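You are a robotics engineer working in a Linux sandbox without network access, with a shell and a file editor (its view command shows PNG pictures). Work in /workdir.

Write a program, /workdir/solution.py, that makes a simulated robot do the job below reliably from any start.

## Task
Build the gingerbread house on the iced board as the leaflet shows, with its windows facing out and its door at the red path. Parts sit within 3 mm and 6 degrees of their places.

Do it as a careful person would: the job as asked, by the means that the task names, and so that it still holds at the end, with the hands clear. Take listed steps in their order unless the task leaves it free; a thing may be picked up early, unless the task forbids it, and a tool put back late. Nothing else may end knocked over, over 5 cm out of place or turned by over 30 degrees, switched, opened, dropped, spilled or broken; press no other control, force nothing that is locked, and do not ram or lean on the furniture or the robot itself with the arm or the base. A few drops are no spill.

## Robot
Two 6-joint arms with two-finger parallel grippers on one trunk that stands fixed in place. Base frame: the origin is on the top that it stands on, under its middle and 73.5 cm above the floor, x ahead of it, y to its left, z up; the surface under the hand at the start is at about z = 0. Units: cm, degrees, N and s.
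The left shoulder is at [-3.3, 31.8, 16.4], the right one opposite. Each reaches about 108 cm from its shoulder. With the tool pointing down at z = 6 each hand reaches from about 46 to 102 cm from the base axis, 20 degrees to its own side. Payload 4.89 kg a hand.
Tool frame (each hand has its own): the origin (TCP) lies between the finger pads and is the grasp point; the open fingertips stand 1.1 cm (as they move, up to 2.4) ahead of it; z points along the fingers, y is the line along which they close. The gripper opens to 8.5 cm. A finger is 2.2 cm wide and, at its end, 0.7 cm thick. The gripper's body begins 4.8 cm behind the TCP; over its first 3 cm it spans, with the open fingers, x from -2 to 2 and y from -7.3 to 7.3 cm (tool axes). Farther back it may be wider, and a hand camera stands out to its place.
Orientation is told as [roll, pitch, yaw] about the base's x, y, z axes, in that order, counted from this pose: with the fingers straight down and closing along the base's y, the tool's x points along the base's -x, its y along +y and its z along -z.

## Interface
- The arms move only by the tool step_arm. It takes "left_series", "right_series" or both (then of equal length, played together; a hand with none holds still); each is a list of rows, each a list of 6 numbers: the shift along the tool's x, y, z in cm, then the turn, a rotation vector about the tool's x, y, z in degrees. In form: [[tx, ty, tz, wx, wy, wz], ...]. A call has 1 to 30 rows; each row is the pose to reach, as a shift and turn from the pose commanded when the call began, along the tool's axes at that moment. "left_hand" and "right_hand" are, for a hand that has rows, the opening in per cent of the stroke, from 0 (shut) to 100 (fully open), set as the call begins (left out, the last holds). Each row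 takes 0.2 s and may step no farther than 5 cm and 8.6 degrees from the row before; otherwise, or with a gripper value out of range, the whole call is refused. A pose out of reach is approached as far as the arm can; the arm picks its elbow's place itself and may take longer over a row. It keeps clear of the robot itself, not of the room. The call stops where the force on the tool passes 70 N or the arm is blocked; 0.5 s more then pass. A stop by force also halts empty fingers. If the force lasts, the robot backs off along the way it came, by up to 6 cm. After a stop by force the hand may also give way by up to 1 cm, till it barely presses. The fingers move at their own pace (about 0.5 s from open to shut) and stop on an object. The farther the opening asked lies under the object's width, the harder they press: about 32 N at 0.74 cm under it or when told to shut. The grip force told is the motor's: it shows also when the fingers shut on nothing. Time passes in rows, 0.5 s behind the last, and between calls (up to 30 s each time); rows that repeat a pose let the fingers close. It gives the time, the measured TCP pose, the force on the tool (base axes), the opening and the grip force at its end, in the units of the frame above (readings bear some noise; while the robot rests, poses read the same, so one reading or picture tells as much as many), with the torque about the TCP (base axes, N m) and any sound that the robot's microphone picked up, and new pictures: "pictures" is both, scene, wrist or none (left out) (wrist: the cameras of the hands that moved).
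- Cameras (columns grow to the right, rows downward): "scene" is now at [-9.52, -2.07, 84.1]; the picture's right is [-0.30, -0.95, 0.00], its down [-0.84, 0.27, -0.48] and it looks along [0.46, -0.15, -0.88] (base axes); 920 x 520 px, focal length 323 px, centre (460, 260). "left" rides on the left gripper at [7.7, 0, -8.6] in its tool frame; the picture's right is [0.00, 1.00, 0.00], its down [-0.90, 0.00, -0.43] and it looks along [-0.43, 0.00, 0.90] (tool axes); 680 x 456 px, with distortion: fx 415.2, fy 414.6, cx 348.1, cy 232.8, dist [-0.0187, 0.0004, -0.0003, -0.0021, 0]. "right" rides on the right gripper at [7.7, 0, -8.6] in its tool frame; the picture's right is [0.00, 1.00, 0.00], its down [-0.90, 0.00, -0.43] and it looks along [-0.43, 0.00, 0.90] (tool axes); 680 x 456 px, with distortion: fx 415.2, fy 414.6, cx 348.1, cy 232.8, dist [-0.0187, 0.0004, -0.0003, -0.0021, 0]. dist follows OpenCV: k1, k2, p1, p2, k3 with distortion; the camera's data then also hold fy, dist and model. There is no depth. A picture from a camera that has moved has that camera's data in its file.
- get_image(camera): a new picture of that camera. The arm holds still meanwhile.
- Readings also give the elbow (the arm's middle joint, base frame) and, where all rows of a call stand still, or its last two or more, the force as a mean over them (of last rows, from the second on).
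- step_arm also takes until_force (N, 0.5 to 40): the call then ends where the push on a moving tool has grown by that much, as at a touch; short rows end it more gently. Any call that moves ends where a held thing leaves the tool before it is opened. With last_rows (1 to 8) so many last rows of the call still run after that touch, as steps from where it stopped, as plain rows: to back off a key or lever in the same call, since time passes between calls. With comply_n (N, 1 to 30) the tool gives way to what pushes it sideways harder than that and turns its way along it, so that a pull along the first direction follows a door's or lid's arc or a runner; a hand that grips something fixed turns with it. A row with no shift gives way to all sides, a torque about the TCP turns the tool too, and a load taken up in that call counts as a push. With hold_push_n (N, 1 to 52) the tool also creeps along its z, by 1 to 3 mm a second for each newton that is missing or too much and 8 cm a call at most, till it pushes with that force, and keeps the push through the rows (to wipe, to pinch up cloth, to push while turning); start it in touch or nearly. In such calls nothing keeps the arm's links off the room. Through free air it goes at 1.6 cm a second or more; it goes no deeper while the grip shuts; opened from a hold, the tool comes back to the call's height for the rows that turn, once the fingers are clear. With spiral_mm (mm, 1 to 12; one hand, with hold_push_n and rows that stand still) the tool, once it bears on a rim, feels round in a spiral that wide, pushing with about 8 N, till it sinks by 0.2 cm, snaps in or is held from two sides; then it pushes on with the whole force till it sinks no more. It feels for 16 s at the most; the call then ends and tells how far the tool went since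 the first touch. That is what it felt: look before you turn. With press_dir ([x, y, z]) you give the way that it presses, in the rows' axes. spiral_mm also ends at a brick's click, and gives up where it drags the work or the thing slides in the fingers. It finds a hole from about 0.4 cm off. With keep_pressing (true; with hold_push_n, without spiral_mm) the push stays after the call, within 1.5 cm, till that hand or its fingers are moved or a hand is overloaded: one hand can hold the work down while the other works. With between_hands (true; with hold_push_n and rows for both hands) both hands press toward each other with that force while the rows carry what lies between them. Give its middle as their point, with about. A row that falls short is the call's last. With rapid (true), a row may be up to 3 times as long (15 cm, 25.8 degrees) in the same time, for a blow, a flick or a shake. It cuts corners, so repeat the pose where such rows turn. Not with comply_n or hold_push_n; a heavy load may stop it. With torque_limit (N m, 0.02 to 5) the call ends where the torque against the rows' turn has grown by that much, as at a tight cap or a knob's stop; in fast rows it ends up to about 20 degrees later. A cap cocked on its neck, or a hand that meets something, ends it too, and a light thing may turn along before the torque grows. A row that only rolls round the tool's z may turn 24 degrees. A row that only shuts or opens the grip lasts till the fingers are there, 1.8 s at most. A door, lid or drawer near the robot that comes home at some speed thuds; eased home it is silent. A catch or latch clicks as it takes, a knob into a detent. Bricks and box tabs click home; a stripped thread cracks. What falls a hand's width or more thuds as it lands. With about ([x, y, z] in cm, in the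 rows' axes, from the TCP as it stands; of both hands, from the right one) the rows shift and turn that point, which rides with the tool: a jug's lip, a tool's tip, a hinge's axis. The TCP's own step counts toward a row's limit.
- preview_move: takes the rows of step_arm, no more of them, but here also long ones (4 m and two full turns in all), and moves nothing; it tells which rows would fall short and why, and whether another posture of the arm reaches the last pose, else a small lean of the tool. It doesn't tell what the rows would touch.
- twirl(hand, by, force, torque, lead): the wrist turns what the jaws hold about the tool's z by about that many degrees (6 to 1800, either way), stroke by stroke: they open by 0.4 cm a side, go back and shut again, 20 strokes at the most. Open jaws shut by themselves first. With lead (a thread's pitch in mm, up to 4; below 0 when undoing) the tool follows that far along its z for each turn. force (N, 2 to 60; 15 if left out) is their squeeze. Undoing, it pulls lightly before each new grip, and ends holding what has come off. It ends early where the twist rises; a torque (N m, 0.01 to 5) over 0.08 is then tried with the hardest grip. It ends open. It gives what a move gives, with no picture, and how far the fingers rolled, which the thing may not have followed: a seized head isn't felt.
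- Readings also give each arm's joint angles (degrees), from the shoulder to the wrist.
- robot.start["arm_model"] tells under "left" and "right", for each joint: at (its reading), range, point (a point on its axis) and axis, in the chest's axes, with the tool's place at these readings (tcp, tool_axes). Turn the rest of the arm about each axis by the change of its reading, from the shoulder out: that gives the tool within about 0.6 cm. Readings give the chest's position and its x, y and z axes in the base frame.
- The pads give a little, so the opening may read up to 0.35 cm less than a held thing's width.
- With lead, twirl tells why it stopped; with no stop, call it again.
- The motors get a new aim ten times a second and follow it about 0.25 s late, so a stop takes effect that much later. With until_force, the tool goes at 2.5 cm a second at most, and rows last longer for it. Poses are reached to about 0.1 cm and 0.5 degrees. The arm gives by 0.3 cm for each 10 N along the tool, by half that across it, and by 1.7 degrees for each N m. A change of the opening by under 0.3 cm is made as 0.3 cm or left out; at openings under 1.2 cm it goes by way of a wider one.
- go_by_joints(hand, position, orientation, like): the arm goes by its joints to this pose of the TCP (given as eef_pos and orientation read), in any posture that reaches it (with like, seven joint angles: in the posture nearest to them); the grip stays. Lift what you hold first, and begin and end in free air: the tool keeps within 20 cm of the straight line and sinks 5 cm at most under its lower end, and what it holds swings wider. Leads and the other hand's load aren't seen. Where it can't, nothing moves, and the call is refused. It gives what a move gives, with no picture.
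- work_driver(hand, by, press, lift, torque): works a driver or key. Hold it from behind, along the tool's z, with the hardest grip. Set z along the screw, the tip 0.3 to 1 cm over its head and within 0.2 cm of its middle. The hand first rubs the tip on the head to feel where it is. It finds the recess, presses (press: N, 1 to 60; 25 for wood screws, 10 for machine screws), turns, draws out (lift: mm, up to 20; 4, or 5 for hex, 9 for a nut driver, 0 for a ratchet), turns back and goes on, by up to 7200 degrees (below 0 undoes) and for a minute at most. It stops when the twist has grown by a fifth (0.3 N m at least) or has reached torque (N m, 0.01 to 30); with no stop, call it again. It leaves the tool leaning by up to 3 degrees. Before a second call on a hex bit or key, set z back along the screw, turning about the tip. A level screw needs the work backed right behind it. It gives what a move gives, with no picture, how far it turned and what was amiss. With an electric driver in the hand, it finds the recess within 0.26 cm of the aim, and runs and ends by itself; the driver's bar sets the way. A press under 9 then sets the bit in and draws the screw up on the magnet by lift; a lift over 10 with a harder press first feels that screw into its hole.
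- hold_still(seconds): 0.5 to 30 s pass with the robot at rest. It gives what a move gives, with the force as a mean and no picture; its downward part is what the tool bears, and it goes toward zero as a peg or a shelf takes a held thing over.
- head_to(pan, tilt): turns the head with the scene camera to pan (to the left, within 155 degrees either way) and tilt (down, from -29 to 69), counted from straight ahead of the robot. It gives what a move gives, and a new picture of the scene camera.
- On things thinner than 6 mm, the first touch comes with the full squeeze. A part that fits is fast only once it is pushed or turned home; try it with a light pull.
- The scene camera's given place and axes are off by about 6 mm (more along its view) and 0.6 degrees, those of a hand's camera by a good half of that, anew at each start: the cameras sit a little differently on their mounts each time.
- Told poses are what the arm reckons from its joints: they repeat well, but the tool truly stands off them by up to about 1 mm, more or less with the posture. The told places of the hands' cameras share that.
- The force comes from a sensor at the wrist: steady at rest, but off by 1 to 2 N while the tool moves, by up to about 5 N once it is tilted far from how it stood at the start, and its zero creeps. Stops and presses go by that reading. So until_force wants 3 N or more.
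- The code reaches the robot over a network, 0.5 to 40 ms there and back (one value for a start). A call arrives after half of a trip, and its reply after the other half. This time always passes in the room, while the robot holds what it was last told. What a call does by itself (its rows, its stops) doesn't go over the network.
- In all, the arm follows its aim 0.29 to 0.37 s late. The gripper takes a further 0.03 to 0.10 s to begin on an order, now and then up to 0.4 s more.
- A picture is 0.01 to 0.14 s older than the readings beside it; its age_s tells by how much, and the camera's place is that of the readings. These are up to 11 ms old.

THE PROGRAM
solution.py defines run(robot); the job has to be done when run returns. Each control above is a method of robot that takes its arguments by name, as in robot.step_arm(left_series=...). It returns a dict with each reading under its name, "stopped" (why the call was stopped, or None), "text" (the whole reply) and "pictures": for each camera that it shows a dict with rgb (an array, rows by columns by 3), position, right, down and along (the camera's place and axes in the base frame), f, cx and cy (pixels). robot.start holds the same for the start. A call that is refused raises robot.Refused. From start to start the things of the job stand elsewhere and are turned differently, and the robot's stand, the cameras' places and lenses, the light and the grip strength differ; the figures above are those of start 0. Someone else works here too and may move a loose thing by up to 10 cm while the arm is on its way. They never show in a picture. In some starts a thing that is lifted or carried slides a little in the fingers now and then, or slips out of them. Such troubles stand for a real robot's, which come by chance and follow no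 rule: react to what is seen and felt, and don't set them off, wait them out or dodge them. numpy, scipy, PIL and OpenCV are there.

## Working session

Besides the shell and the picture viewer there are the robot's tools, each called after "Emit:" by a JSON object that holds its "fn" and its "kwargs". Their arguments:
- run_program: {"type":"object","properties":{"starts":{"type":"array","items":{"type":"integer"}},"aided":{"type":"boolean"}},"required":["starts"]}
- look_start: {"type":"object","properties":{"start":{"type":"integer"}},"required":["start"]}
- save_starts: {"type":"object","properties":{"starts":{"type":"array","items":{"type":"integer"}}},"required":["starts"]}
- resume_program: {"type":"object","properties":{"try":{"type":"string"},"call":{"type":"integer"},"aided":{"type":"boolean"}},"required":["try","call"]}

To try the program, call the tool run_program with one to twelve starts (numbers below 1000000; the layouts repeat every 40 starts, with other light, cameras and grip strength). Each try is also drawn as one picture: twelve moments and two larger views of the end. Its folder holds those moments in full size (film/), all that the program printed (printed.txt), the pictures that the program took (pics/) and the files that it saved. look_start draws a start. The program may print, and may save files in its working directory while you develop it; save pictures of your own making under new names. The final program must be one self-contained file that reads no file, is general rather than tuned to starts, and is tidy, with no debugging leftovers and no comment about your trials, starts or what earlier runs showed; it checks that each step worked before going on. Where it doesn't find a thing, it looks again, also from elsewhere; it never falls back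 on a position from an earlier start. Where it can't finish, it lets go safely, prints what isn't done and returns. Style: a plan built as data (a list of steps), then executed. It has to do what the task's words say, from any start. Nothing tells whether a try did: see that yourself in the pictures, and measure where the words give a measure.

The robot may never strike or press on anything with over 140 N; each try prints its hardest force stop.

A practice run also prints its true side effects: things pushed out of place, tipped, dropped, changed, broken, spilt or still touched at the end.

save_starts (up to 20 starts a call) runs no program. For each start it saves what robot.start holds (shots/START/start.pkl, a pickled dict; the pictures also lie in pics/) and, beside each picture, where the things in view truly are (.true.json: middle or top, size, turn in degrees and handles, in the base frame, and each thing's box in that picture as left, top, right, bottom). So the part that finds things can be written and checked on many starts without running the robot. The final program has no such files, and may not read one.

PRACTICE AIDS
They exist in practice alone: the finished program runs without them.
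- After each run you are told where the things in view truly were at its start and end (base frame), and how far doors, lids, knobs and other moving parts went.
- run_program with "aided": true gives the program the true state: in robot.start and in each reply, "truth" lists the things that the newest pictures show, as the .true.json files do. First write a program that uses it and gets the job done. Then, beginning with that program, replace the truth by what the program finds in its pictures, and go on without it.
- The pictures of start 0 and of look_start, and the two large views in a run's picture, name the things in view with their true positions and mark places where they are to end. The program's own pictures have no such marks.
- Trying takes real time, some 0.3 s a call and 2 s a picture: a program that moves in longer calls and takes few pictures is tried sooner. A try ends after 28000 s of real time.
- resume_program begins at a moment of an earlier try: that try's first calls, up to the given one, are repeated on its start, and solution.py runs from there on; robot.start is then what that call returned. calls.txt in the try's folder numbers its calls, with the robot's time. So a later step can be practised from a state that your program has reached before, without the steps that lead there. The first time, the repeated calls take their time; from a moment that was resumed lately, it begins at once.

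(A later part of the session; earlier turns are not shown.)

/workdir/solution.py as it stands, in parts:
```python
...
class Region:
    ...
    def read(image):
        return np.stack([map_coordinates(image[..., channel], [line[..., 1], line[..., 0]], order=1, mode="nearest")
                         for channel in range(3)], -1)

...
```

Emit:
{"fn": "run_program", "kwargs": {"starts": [300,301,302,303,304,305,306,307,308,309,310,311]}}

```text
start 300: the program ran to its end; ended at 878 s after 311 calls; force stops 0; side effects: none; picture: runs/060_start300/film.png
truly, at the start (base frame, cm): iced stone board middle [40.3, -9.7, 1.1], turned -89.0 degrees; gingerbread wall middle [28.5, 11.5, 3.4], turned -90.0 degrees; gingerbread wall middle [34.5, 11.5, 3.4], turned -90.0 degrees; door gable middle [40.5, 11.5, 5.9], turned -90.0 degrees; window gable middle [46.5, 11.5, 6.6], turned -90.0 degrees; gingerbread roof middle [25.5, -34.5, 1.1], turned 109.0 degrees; gingerbread roof middle [38.8, -33.3, 1.1], turned -6.0 degrees; pink ridge wafer middle [18.4, -5.4, 0.8], turned 63.0 degrees; red chimney middle [20.9, 4.3, 1.5], turned 144.0 degrees; biscuit tree middle [48.5, -35.5, 3.7], turned -90.0 degrees; biscuit tree middle [48.5, -28.7, 3.7], turned -90.0 degrees; orange lollipop middle [24.0, -24.4, 1.2], turned -24.0 degrees; gingerbread leaflet middle [61.6, -8.8, 13.3], turned -91.0 degrees; black round brush middle [43.0, 31.0, 6.9], turned -90.0 degrees; pink round brush middle [43.0, 36.0, 6.9], turned -90.0 degrees
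truly, at the end (base frame, cm): iced stone board middle [40.3, -9.7, 1.1], turned -89.0 degrees; gingerbread wall middle [40.2, -6.1, 4.4], turned -178.0 degrees; gingerbread wall middle [40.4, -13.3, 4.4], turned 2.0 degrees; door gable middle [36.3, -9.8, 6.9], turned -89.0 degrees; window gable middle [44.3, -9.5, 7.6], turned 91.0 degrees; gingerbread roof middle [40.4, -13.8, 8.9], turned -88.0 degrees; gingerbread roof middle [40.2, -5.5, 8.9], turned 92.0 degrees; pink ridge wafer middle [40.3, -9.6, 11.7], turned 92.0 degrees; red chimney middle [44.4, -9.5, 13.9], turned 1.0 degrees; biscuit tree middle [43.5, -18.6, 4.7], turned -88.0 degrees; biscuit tree middle [35.6, -0.9, 4.7], turned -88.0 degrees; orange lollipop middle [34.7, -18.4, 4.1], turned -155.0 degrees; black round brush middle [43.0, 31.0, 6.9], turned -90.0 degrees; pink round brush middle [43.0, 36.0, 6.9], turned -90.0 degrees; red paint pot middle [33.0, 36.5, 1.2], turned -90.0 degrees

start 301: the program ran to its end; ended at 829 s after 285 calls; force stops 0; side effects: none; picture: runs/060_start301/film.png
truly, at the start (base frame, cm): iced stone board middle [39.0, -25.6, 1.1], turned -94.0 degrees; gingerbread wall middle [28.5, -3.5, 3.4], turned -90.0 degrees; gingerbread wall middle [34.5, -3.5, 3.4], turned -90.0 degrees; door gable middle [40.5, -3.5, 5.9], turned -90.0 degrees; window gable middle [46.5, -3.5, 6.6], turned -90.0 degrees; gingerbread roof middle [19.6, -37.9, 1.1], turned -145.0 degrees; gingerbread roof middle [39.5, -56.6, 1.1], turned -130.0 degrees; pink ridge wafer middle [20.7, -25.0, 0.8], turned -128.0 degrees; red chimney middle [8.5, -19.6, 1.5], turned 11.0 degrees; biscuit tree middle [48.5, -50.5, 3.7], turned -90.0 degrees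; biscuit tree middle [48.5, -43.7, 3.7], turned -90.0 degrees; orange lollipop middle [23.4, -51.4, 1.2], turned 22.0 degrees; gingerbread leaflet middle [61.6, -26.2, 13.3], turned -92.0 degrees; black round brush middle [43.0, 16.0, 6.9], turned -90.0 degrees; pink round brush middle [43.0, 21.0, 6.9], turned -90.0 degrees
truly, at the end (base frame, cm): iced stone board middle [39.0, -25.6, 1.1], turned -94.0 degrees; gingerbread wall middle [39.3, -22.0, 4.4], turned 176.0 degrees; gingerbread wall middle [38.8, -29.2, 4.4], turned -4.0 degrees; door gable middle [35.1, -25.3, 6.9], turned -94.0 degrees; window gable middle [43.0, -25.9, 7.6], turned 86.0 degrees; gingerbread roof middle [38.7, -29.7, 8.9], turned -94.0 degrees; gingerbread roof middle [39.4, -21.5, 8.9], turned 86.0 degrees; pink ridge wafer middle [39.0, -25.6, 11.7], turned -94.0 degrees; red chimney middle [43.1, -25.8, 13.9], turned -94.0 degrees; biscuit tree middle [41.3, -34.8, 4.7], turned -94.0 degrees; biscuit tree middle [35.3, -16.3, 4.7], turned -94.0 degrees; orange lollipop middle [32.7, -33.7, 4.1], turned -162.0 degrees; pink round brush middle [43.0, 21.0, 6.9], turned -90.0 degrees; black round brush middle [43.0, 16.0, 6.9], turned -90.0 degrees; paint set leaflet middle [62.9, 40.0, 13.3], turned -90.0 degrees; paint stand middle [38.2, 40.0, 1.5], turned -90.0 degrees

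start 302: the program ran to its end; ended at 1049 s after 356 calls; force stops 0; side effects: none; picture: runs/060_start302/film.png
truly, at the start (base frame, cm): iced stone board middle [36.7, -11.1, 1.1], turned -86.0 degrees; gingerbread wall middle [23.5, 11.5, 3.4], turned -90.0 degrees; gingerbread wall middle [29.5, 11.5, 3.4], turned -90.0 degrees; door gable middle [35.5, 11.5, 5.9], turned -90.0 degrees; window gable middle [41.5, 11.5, 6.6], turned -90.0 degrees; gingerbread roof middle [10.9, -28.1, 1.1], turned 161.0 degrees; gingerbread roof middle [31.6, -37.3, 1.1], turned 103.0 degrees; pink ridge wafer middle [19.5, -6.0, 0.8], turned -10.0 degrees; biscuit tree middle [43.5, -35.5, 3.7], turned -90.0 degrees; biscuit tree middle [43.5, -28.7, 3.7], turned -90.0 degrees; orange lollipop middle [37.4, -45.6, 1.2], turned 41.0 degrees; gingerbread leaflet middle [58.2, -12.3, 13.3], turned -89.0 degrees; black round brush middle [38.0, 31.0, 6.9], turned -90.0 degrees; pink round brush middle [38.0, 36.0, 6.9], turned -90.0 degrees
truly, at the end (base frame, cm): iced stone board middle [36.7, -11.1, 1.1], turned -86.0 degrees; gingerbread wall middle [36.4, -7.5, 4.4], turned -176.0 degrees; gingerbread wall middle [36.9, -14.7, 4.4], turned 4.0 degrees; door gable middle [32.6, -11.4, 6.9], turned -86.0 degrees; window gable middle [40.6, -10.8, 7.6], turned 94.0 degrees; gingerbread roof middle [36.9, -15.2, 8.9], turned -86.0 degrees; gingerbread roof middle [36.3, -7.0, 8.9], turned 94.0 degrees; pink ridge wafer middle [36.6, -11.1, 11.7], turned -85.0 degrees; red chimney middle [40.8, -10.7, 13.9], turned 4.0 degrees; biscuit tree middle [40.4, -19.8, 4.7], turned -85.0 degrees; biscuit tree middle [31.4, -2.5, 4.7], turned -86.0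 degrees; orange lollipop middle [31.5, -20.1, 4.1], turned -139.0 degrees; black round brush middle [38.0, 31.0, 6.9], turned -90.0 degrees; pink round brush middle [38.0, 36.0, 6.9], turned -90.0 degrees

start 303: the program ran to its end; ended at 927 s after 317 calls; force stops 0; side effects: none; picture: runs/060_start303/film.png
truly, at the start (base frame, cm): iced stone board middle [34.6, -10.0, 1.1], turned -84.0 degrees; gingerbread wall middle [23.5, 11.5, 3.4], turned -90.0 degrees; gingerbread wall middle [29.5, 11.5, 3.4], turned -90.0 degrees; door gable middle [35.5, 11.5, 5.9], turned -90.0 degrees; window gable middle [41.5, 11.5, 6.6], turned -90.0 degrees; gingerbread roof middle [23.6, -33.9, 1.1], turned -174.0 degrees; gingerbread roof middle [35.0, -31.6, 1.1], turned -177.0 degrees; pink ridge wafer middle [17.4, -15.5, 0.8], turned 6.0 degrees; red chimney middle [13.1, 2.5, 1.5], turned -100.0 degrees; biscuit tree middle [43.5, -35.5, 3.7], turned -90.0 degrees; biscuit tree middle [43.5, -28.7, 3.7], turned -90.0 degrees; orange lollipop middle [51.8, -38.1, 1.2], turned 2.0 degrees; gingerbread leaflet middle [56.9, -11.5, 13.3], turned -90.0 degrees; black round brush middle [38.0, 31.0, 6.9], turned -90.0 degrees; pink round brush middle [38.0, 36.0, 6.9], turned -90.0 degrees
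truly, at the end (base frame, cm): iced stone board middle [34.6, -10.0, 1.1], turned -84.0 degrees; gingerbread wall middle [34.2, -6.4, 4.4], turned -174.0 degrees; gingerbread wall middle [35.0, -13.6, 4.4], turned 6.0 degrees; door gable middle [30.7, -10.5, 6.9], turned -84.0 degrees; window gable middle [38.6, -9.6, 7.6], turned 96.0 degrees; gingerbread roof middle [35.1, -14.1, 8.9], turned -84.0 degrees; gingerbread roof middle [34.1, -5.9, 8.9], turned 96.0 degrees; pink ridge wafer middle [34.6, -10.1, 11.7], turned -84.0 degrees; red chimney middle [38.6, -9.6, 13.9], turned -174.0 degrees; biscuit tree middle [38.5, -18.6, 4.7], turned -84.0 degrees; biscuit tree middle [29.2, -1.6, 4.7], turned -84.0 degrees; orange lollipop middle [29.7, -19.1, 4.1], turned -139.0 degrees; black round brush middle [38.0, 31.0, 6.9], turned -90.0 degrees; pink round brush middle [38.0, 36.0, 6.9], turned -90.0 degrees

start 304: the program ran to its end; ended at 995 s after 329 calls; force stops 0; side effects: none; picture: runs/060_start304/film.png
truly, at the start (base frame, cm): iced stone board middle [40.8, -36.3, 1.1], turned -89.0 degrees; gingerbread wall middle [28.5, -13.5, 3.4], turned -90.0 degrees; gingerbread wall middle [34.5, -13.5, 3.4], turned -90.0 degrees; door gable middle [40.5, -13.5, 5.9], turned -90.0 degrees; window gable middle [46.5, -13.5, 6.6], turned -90.0 degrees; gingerbread roof middle [37.7, -58.9, 1.1], turned 138.0 degrees; pink ridge wafer middle [20.4, -26.9, 0.8], turned 46.0 degrees; red chimney middle [39.0, -69.7, 1.5], turned -69.0 degrees; biscuit tree middle [48.5, -60.5, 3.7], turned -90.0 degrees; biscuit tree middle [48.5, -53.7, 3.7], turned -90.0 degrees; gingerbread leaflet middle [62.0, -22.3, 13.3], turned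 -91.0 degrees; black round brush middle [43.0, 6.0, 6.9], turned -90.0 degrees; pink round brush middle [43.0, 11.0, 6.9], turned -90.0 degrees; red paint pot middle [33.0, 11.5, 1.2], turned -90.0 degrees; blue paint pot middle [25.5, 11.5, 1.2], turned -90.0 degrees; paint set leaflet middle [62.9, 30.0, 13.3], turned -90.0 degrees
truly, at the end (base frame, cm): iced stone board middle [40.8, -36.3, 1.1], turned -89.0 degrees; gingerbread wall middle [40.7, -32.8, 4.4], turned -179.0 degrees; gingerbread wall middle [40.8, -40.0, 4.4], turned 1.0 degrees; door gable middle [36.7, -36.5, 6.9], turned -89.0 degrees; window gable middle [44.7, -36.3, 7.6], turned 91.0 degrees; gingerbread roof middle [40.8, -40.5, 8.9], turned -89.0 degrees; gingerbread roof middle [40.6, -32.3, 8.9], turned 91.0 degrees; pink ridge wafer middle [40.8, -36.4, 11.7], turned 91.0 degrees; red chimney middle [44.7, -36.3, 13.9], turned -179.0 degrees; biscuit tree middle [43.9, -45.3, 4.7], turned -89.0 degrees; biscuit tree middle [36.1, -27.4, 4.7], turned -89.0 degrees; orange lollipop middle [35.1, -44.9, 4.1], turned 169.0 degrees; paint set leaflet middle [62.9, 30.0, 13.3], turned -90.0 degrees; pink round brush middle [43.0, 11.0, 6.9], turned -90.0 degrees; paint stand middle [38.2, 30.0, 1.5], turned -90.0 degrees; black round brush middle [43.0, 6.0, 6.9], turned -90.0 degrees

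start 305: the program ran to its end; ended at 810 s after 281 calls; force stops 0; side effects: none; picture: runs/060_start305/film.png
truly, at the start (base frame, cm): iced stone board middle [42.2, -16.0, 1.1], turned -94.0 degrees; gingerbread wall middle [28.5, 6.5, 3.4], turned -90.0 degrees; gingerbread wall middle [34.5, 6.5, 3.4], turned -90.0 degrees; door gable middle [40.5, 6.5, 5.9], turned -90.0 degrees; window gable middle [46.5, 6.5, 6.6], turned -90.0 degrees; gingerbread roof middle [32.4, -42.2, 1.1], turned 72.0 degrees; gingerbread roof middle [24.0, -23.3, 1.1], turned 142.0 degrees; pink ridge wafer middle [15.0, -4.1, 0.8], turned -84.0 degrees; biscuit tree middle [48.5, -40.5, 3.7], turned -90.0 degrees; biscuit tree middle [48.5, -33.7, 3.7], turned -90.0 degrees; orange lollipop middle [60.5, -43.7, 1.2], turned -19.0 degrees; gingerbread leaflet middle [62.9, -16.0, 13.3], turned -90.0 degrees; black round brush middle [43.0, 26.0, 6.9], turned -90.0 degrees; pink round brush middle [43.0, 31.0, 6.9], turned -90.0 degrees
truly, at the end (base frame, cm): iced stone board middle [42.2, -16.0, 1.1], turned -94.0 degrees; gingerbread wall middle [42.4, -12.4, 4.4], turned 176.0 degrees; gingerbread wall middle [42.0, -19.5, 4.4], turned -4.0 degrees; door gable middle [38.2, -15.7, 6.9], turned -94.0 degrees; window gable middle [46.2, -16.2, 7.6], turned 86.0 degrees; gingerbread roof middle [42.0, -20.0, 8.9], turned -93.0 degrees; gingerbread roof middle [42.5, -11.8, 8.9], turned 87.0 degrees; pink ridge wafer middle [42.2, -15.9, 11.7], turned -93.0 degrees; red chimney middle [46.3, -16.1, 13.9], turned 176.0 degrees; biscuit tree middle [44.7, -25.1, 4.7], turned -93.0 degrees; biscuit tree middle [38.3, -6.7, 4.7], turned -93.0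 degrees; orange lollipop middle [35.8, -23.9, 4.1], turned -160.0 degrees; pink round brush middle [43.0, 31.0, 6.9], turned -90.0 degrees; black round brush middle [43.0, 26.0, 6.9], turned -90.0 degrees; red paint pot middle [33.0, 31.5, 1.2], turned -90.0 degrees

start 306: the program ran to its end; ended at 978 s after 330 calls; force stops 0; side effects: none; picture: runs/060_start306/film.png
truly, at the start (base frame, cm): iced stone board middle [38.5, -16.4, 1.1], turned -93.0 degrees; gingerbread wall middle [28.5, 6.5, 3.4], turned -90.0 degrees; gingerbread wall middle [34.5, 6.5, 3.4], turned -90.0 degrees; door gable middle [40.5, 6.5, 5.9], turned -90.0 degrees; window gable middle [46.5, 6.5, 6.6], turned -90.0 degrees; gingerbread roof middle [37.3, -36.2, 1.1], turned -102.0 degrees; pink ridge wafer middle [21.0, -11.2, 0.8], turned 91.0 degrees; red chimney middle [18.7, -21.6, 1.5], turned -15.0 degrees; biscuit tree middle [48.5, -40.5, 3.7], turned -90.0 degrees; biscuit tree middle [48.5, -33.7, 3.7], turned -90.0 degrees; orange lollipop middle [29.9, -44.8, 1.2], turned -81.0 degrees; gingerbread leaflet middle [61.7, -14.4, 13.3], turned -90.0 degrees; black round brush middle [43.0, 26.0, 6.9], turned -90.0 degrees
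truly, at the end (base frame, cm): iced stone board middle [38.5, -16.4, 1.1], turned -93.0 degrees; gingerbread wall middle [38.7, -12.8, 4.4], turned 177.0 degrees; gingerbread wall middle [38.4, -20.0, 4.4], turned -3.0 degrees; door gable middle [34.6, -16.2, 6.9], turned -93.0 degrees; window gable middle [42.5, -16.6, 7.6], turned 87.0 degrees; gingerbread roof middle [38.4, -20.5, 8.9], turned -93.0 degrees; gingerbread roof middle [38.8, -12.3, 8.9], turned 87.0 degrees; pink ridge wafer middle [38.5, -16.4, 11.7], turned 87.0 degrees; red chimney middle [42.4, -16.6, 13.9], turned 177.0 degrees; biscuit tree middle [41.1, -25.5, 4.7], turned -93.0 degrees; biscuit tree middle [34.5, -7.2, 4.7], turned -93.0 degrees; orange lollipop middle [32.3, -24.6, 4.1], turned -148.0 degrees; pink round brush middle [43.0, 31.0, 6.9], turned -90.0 degrees; black round brush middle [43.0, 26.0, 6.9], turned -90.0 degrees; red paint pot middle [33.0, 31.5, 1.2], turned -90.0 degrees

start 307: the program ran to its end; ended at 1033 s after 339 calls; force stops 0; side effects: none; picture: runs/060_start307/film.png
truly, at the start (base frame, cm): iced stone board middle [37.3, -20.5, 1.1], turned -90.0 degrees; gingerbread wall middle [28.5, 1.5, 3.4], turned -90.0 degrees; gingerbread wall middle [34.5, 1.5, 3.4], turned -90.0 degrees; door gable middle [40.5, 1.5, 5.9], turned -90.0 degrees; window gable middle [46.5, 1.5, 6.6], turned -90.0 degrees; gingerbread roof middle [35.9, -47.1, 1.1], turned -159.0 degrees; pink ridge wafer middle [21.1, -16.1, 0.8], turned -128.0 degrees; red chimney middle [21.3, -24.9, 1.5], turned 38.0 degrees; biscuit tree middle [48.5, -45.5, 3.7], turned -90.0 degrees; biscuit tree middle [48.5, -38.7, 3.7], turned -90.0 degrees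; orange lollipop middle [45.1, -38.4, 1.5], turned -108.0 degrees; gingerbread leaflet middle [61.2, -21.2, 13.3], turned -92.0 degrees; black round brush middle [43.0, 21.0, 6.9], turned -90.0 degrees; pink round brush middle [43.0, 26.0, 6.9], turned -90.0 degrees; red paint pot middle [33.0, 26.5, 1.2], turned -90.0 degrees; blue paint pot middle [25.5, 26.5, 1.2], turned -90.0 degrees
truly, at the end (base frame, cm): iced stone board middle [37.3, -20.5, 1.1], turned -90.0 degrees; gingerbread wall middle [37.4, -16.9, 4.4], turned 179.0 degrees; gingerbread wall middle [37.3, -24.1, 4.4], turned -1.0 degrees; door gable middle [33.3, -20.4, 6.9], turned -90.0 degrees; window gable middle [41.3, -20.5, 7.6], turned 89.0 degrees; gingerbread roof middle [37.3, -24.6, 8.9], turned -90.0 degrees; gingerbread roof middle [37.3, -16.3, 8.9], turned 90.0 degrees; pink ridge wafer middle [37.3, -20.5, 11.7], turned -90.0 degrees; red chimney middle [41.3, -20.5, 13.9], turned -90.0 degrees; biscuit tree middle [32.8, -11.4, 4.7], turned -91.0 degrees; biscuit tree middle [40.3, -29.4, 4.7], turned -91.0 degrees; orange lollipop middle [31.4, -28.9, 4.1], turned -153.0 degrees; pink round brush middle [43.0, 26.0, 6.9], turned -90.0 degrees; black round brush middle [43.0, 21.0, 6.9], turned -90.0 degrees; red paint pot middle [33.0, 26.5, 1.2], turned -90.0 degrees; paint set leaflet middle [62.9, 45.0, 13.3], turned -90.0 degrees

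start 308: the program ran to its end; ended at 984 s after 324 calls; force stops 0; side effects: none; picture: runs/060_start308/film.png
truly, at the start (base frame, cm): iced stone board middle [33.6, -11.6, 1.1], turned -90.0 degrees; gingerbread wall middle [23.5, 11.5, 3.4], turned -90.0 degrees; gingerbread wall middle [29.5, 11.5, 3.4], turned -90.0 degrees; door gable middle [35.5, 11.5, 5.9], turned -90.0 degrees; window gable middle [41.5, 11.5, 6.6], turned -90.0 degrees; gingerbread roof middle [8.3, -22.7, 1.1], turned -148.0 degrees; gingerbread roof middle [26.2, -33.3, 1.1], turned 165.0 degrees; pink ridge wafer middle [15.4, -6.7, 0.8], turned 55.0 degrees; red chimney middle [38.4, -30.1, 1.5], turned 134.0 degrees; biscuit tree middle [43.5, -35.5, 3.7], turned -90.0 degrees; biscuit tree middle [43.5, -28.7, 3.7], turned -90.0 degrees; orange lollipop middle [49.9, -36.1, 0.8], turned -99.0 degrees; gingerbread leaflet middle [56.4, -6.5, 13.3], turned -92.0 degrees; black round brush middle [38.0, 31.0, 6.9], turned -90.0 degrees
truly, at the end (base frame, cm): iced stone board middle [33.6, -11.6, 1.1], turned -90.0 degrees; gingerbread wall middle [33.6, -8.1, 4.4], turned -180.0 degrees; gingerbread wall middle [33.7, -15.2, 4.4], turned 0.0 degrees; door gable middle [29.7, -11.6, 6.9], turned -90.0 degrees; window gable middle [37.7, -11.5, 7.6], turned 90.0 degrees; gingerbread roof middle [33.7, -15.7, 8.9], turned -90.0 degrees; gingerbread roof middle [33.7, -7.4, 8.9], turned 90.0 degrees; pink ridge wafer middle [33.6, -11.6, 11.7], turned 90.0 degrees; red chimney middle [37.7, -11.5, 13.9], turned 0.0 degrees; biscuit tree middle [29.1, -2.6, 4.7], turned -90.0 degrees; biscuit tree middle [36.7, -20.5, 4.7], turned -90.0 degrees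; orange lollipop middle [27.9, -20.1, 4.1], turned -153.0 degrees; black round brush middle [38.0, 31.0, 6.9], turned -90.0 degrees; pink round brush middle [38.0, 36.0, 6.9], turned -90.0 degrees
lollipop: the lollipop has turned too far in the fingers.

start 309: the program ran to its end; ended at 1005 s after 343 calls; force stops 0; side effects: none; picture: runs/060_start309/film.png
truly, at the start (base frame, cm): iced stone board middle [40.0, -36.0, 1.1], turned -90.0 degrees; gingerbread wall middle [28.5, -13.5, 3.4], turned -90.0 degrees; gingerbread wall middle [34.5, -13.5, 3.4], turned -90.0 degrees; door gable middle [40.5, -13.5, 5.9], turned -90.0 degrees; window gable middle [46.5, -13.5, 6.6], turned -90.0 degrees; gingerbread roof middle [30.4, -62.0, 1.1], turned 160.0 degrees; red chimney middle [19.6, -30.1, 1.5], turned -173.0 degrees; biscuit tree middle [48.5, -60.5, 3.7], turned -90.0 degrees; biscuit tree middle [48.5, -53.7, 3.7], turned -90.0 degrees; orange lollipop middle [44.3, -65.7, 1.2], turned 31.0 degrees; black round brush middle [43.0, 6.0, 6.9], turned -90.0 degrees; pink round brush middle [43.0, 11.0, 6.9], turned -90.0 degrees; red paint pot middle [33.0, 11.5, 1.2], turned -90.0 degrees; blue paint pot middle [25.5, 11.5, 1.2], turned -90.0 degrees; paint set leaflet middle [62.9, 30.0, 13.3], turned -90.0 degrees; yellow paint pot middle [25.0, 19.5, 1.2], turned -90.0 degrees
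truly, at the end (base frame, cm): iced stone board middle [40.0, -36.0, 1.1], turned -90.0 degrees; gingerbread wall middle [40.0, -32.4, 4.4], turned -180.0 degrees; gingerbread wall middle [40.0, -39.6, 4.4], turned 0.0 degrees; door gable middle [36.0, -36.0, 6.9], turned -90.0 degrees; window gable middle [44.0, -36.0, 7.6], turned 90.0 degrees; gingerbread roof middle [39.9, -40.1, 8.9], turned -90.0 degrees; gingerbread roof middle [40.0, -31.9, 8.9], turned 90.0 degrees; pink ridge wafer middle [39.9, -36.0, 11.7], turned 90.0 degrees; red chimney middle [43.9, -36.0, 13.9], turned 0.0 degrees; biscuit tree middle [43.1, -44.9, 4.7], turned -90.0 degrees; biscuit tree middle [35.5, -27.0, 4.7], turned -90.0 degrees; orange lollipop middle [34.2, -44.5, 4.1], turned -171.0 degrees; paint set leaflet middle [62.9, 30.0, 13.3], turned -90.0 degrees; pink round brush middle [43.0, 11.0, 6.9], turned -90.0 degrees; paint stand middle [38.2, 30.0, 1.5], turned -90.0 degrees; black round brush middle [43.0, 6.0, 6.9], turned -90.0 degrees
right roof: the roof has turned too far in the fingers.

start 310: the program ran to its end; ended at 926 s after 321 calls; force stops 0; side effects: none; picture: runs/060_start310/film.png
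truly, at the start (base frame, cm): iced stone board middle [40.9, -10.2, 1.1], turned -85.0 degrees; gingerbread wall middle [28.5, 11.5, 3.4], turned -90.0 degrees; gingerbread wall middle [34.5, 11.5, 3.4], turned -90.0 degrees; door gable middle [40.5, 11.5, 5.9], turned -90.0 degrees; window gable middle [46.5, 11.5, 6.6], turned -90.0 degrees; gingerbread roof middle [37.8, -37.9, 1.1], turned 163.0 degrees; pink ridge wafer middle [19.3, -4.4, 0.8], turned -14.0 degrees; red chimney middle [38.2, -26.5, 1.5], turned 48.0 degrees; biscuit tree middle [48.5, -35.5, 3.7], turned -90.0 degrees; biscuit tree middle [48.5, -28.7, 3.7], turned -90.0 degrees; orange lollipop middle [58.9, -42.9, 1.2], turned 118.0 degrees; gingerbread leaflet middle [62.9, -10.8, 13.3], turned -91.0 degrees; black round brush middle [43.0, 31.0, 6.9], turned -90.0 degrees; pink round brush middle [43.0, 36.0, 6.9], turned -90.0 degrees
truly, at the end (base frame, cm): iced stone board middle [40.9, -10.2, 1.1], turned -85.0 degrees; gingerbread wall middle [40.6, -6.6, 4.4], turned -175.0 degrees; gingerbread wall middle [41.3, -13.8, 4.4], turned 5.0 degrees; door gable middle [37.0, -10.5, 6.9], turned -85.0 degrees; gingerbread roof middle [41.2, -14.3, 8.9], turned -85.0 degrees; gingerbread roof middle [40.6, -6.0, 8.9], turned 95.0 degrees; pink ridge wafer middle [40.9, -10.1, 11.7], turned -85.0 degrees; red chimney middle [44.8, -9.8, 13.9], turned -85.0 degrees; biscuit tree middle [44.8, -18.9, 4.7], turned -85.0 degrees; biscuit tree middle [35.6, -1.5, 4.7], turned -85.0 degrees; orange lollipop middle [35.9, -19.2, 4.1], turned -152.0 degrees; black round brush middle [43.0, 31.0, 6.9], turned -90.0 degrees; pink round brush middle [43.0, 36.0, 6.9], turned -90.0 degrees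; red paint pot middle [33.0, 36.5, 1.2], turned -90.0 degrees

start 311: the program ran to its end; ended at 951 s after 310 calls; force stops 0; side effects: none; picture: runs/060_start311/film.png
truly, at the start (base frame, cm): iced stone board middle [36.1, -50.3, 1.1], turned -90.0 degrees; gingerbread wall middle [23.5, -28.5, 3.4], turned -90.0 degrees; gingerbread wall middle [29.5, -28.5, 3.4], turned -90.0 degrees; door gable middle [35.5, -28.5, 5.9], turned -90.0 degrees; window gable middle [41.5, -28.5, 6.6], turned -90.0 degrees; gingerbread roof middle [17.2, -63.2, 1.1], turned 44.0 degrees; gingerbread roof middle [32.8, -77.5, 1.1], turned -178.0 degrees; pink ridge wafer middle [16.0, -43.8, 0.8], turned 180.0 degrees; red chimney middle [13.6, -82.0, 1.5], turned 143.0 degrees; biscuit tree middle [43.5, -75.5, 3.7], turned -90.0 degrees; orange lollipop middle [6.2, -67.4, 1.2], turned -19.0 degrees; pink round brush middle [38.0, -4.0, 6.9], turned -90.0 degrees; black round brush middle [38.0, -9.0, 6.9], turned -90.0 degrees; red paint pot middle [28.0, -3.5, 1.2], turned -90.0 degrees; paint set leaflet middle [57.9, 15.0, 13.3], turned -90.0 degrees; blue paint pot middle [20.5, -3.5, 1.2], turned -90.0 degrees
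truly, at the end (base frame, cm): iced stone board middle [36.1, -50.3, 1.1], turned -90.0 degrees; gingerbread wall middle [36.0, -46.6, 4.4], turned -180.0 degrees; gingerbread wall middle [36.1, -53.8, 4.4], turned 0.0 degrees; door gable middle [32.1, -50.3, 6.9], turned -90.0 degrees; window gable middle [40.1, -50.2, 7.6], turned 90.0 degrees; gingerbread roof middle [36.1, -54.4, 8.9], turned -90.0 degrees; gingerbread roof middle [36.1, -46.1, 8.9], turned 90.0 degrees; pink ridge wafer middle [36.0, -50.3, 11.7], turned -90.0 degrees; red chimney middle [40.0, -50.3, 13.9], turned 0.0 degrees; biscuit tree middle [39.1, -59.3, 4.7], turned -90.0 degrees; biscuit tree middle [31.5, -41.4, 4.7], turned -90.0 degrees; orange lollipop middle [30.3, -58.9, 4.1], turned 172.0 degrees; paint set leaflet middle [57.9, 15.0, 13.3], turned -90.0 degrees
```

```bash
cd /workdir && cmp solution.py final_v2.py && echo same && wc -l solution.py && ls runs | tail -14 && ls runs/060_start310 && python -c "import ast;ast.parse(open('solution.py').read());print('ok')" && grep -n "open(\|truth\|imwrite\|pickle" solution.py | head; cat dev/measure.py
```

```text
same
2400 solution.py
058_start245
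059_start46
060_start300
060_start301
060_start302
060_start303
060_start304
060_start305
060_start306
060_start307
060_start308
060_start309
060_start310
060_start311
calls.txt
film
film.png
pics
printed.txt
solution.py
ok
"""usage: lines 'start: bx by byaw | wall x y z yaw | ...' on stdin"""
import sys; sys.path.insert(0,'/workdir')
from solution import *
N={'wall':WALLS,'door':FRONTS,'win':BACKS,'roof':ROOFS,'wafer':WAFERS,'chim':CHIMNEYS,'tree':TREES,'lol':LOLLIPOPS}
for line in sys.stdin:
    if not line.strip(): continue
    s,rest=line.split(':'); items=[i.split() for i in rest.split('|')]
    bx,by,byaw=map(float,items[0]); P=shift(bx,by)@turn(Z,byaw); out=[]
    for st in PLAN:
        seat=P@st.seats[0]; c=corners(st.kind.shape); m=apply(seat,(c.min(0)+c.max(0))/2)
        cand=[np.array(i[1:],float) for i in items[1:] if N[i[0]] is st.kind]
        t=min(cand,key=lambda t:np.linalg.norm(t[:3]-m)); p=st.kind.shape.period
        dy=abs((t[3]-heading(seat)+p/2)%p-p/2)*(st.kind is not LOLLIPOPS)
        out.append((st.name,np.linalg.norm(t[:3]-m),dy))
    w=max(out,key=lambda o:o[1]); print(s,'worst mm %.1f (%s), worst deg %.0f'%(10*w[1],w[0],max(o[2] for o in out)),' '.join('%.1f'%(10*o[1]) for o in out))
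```

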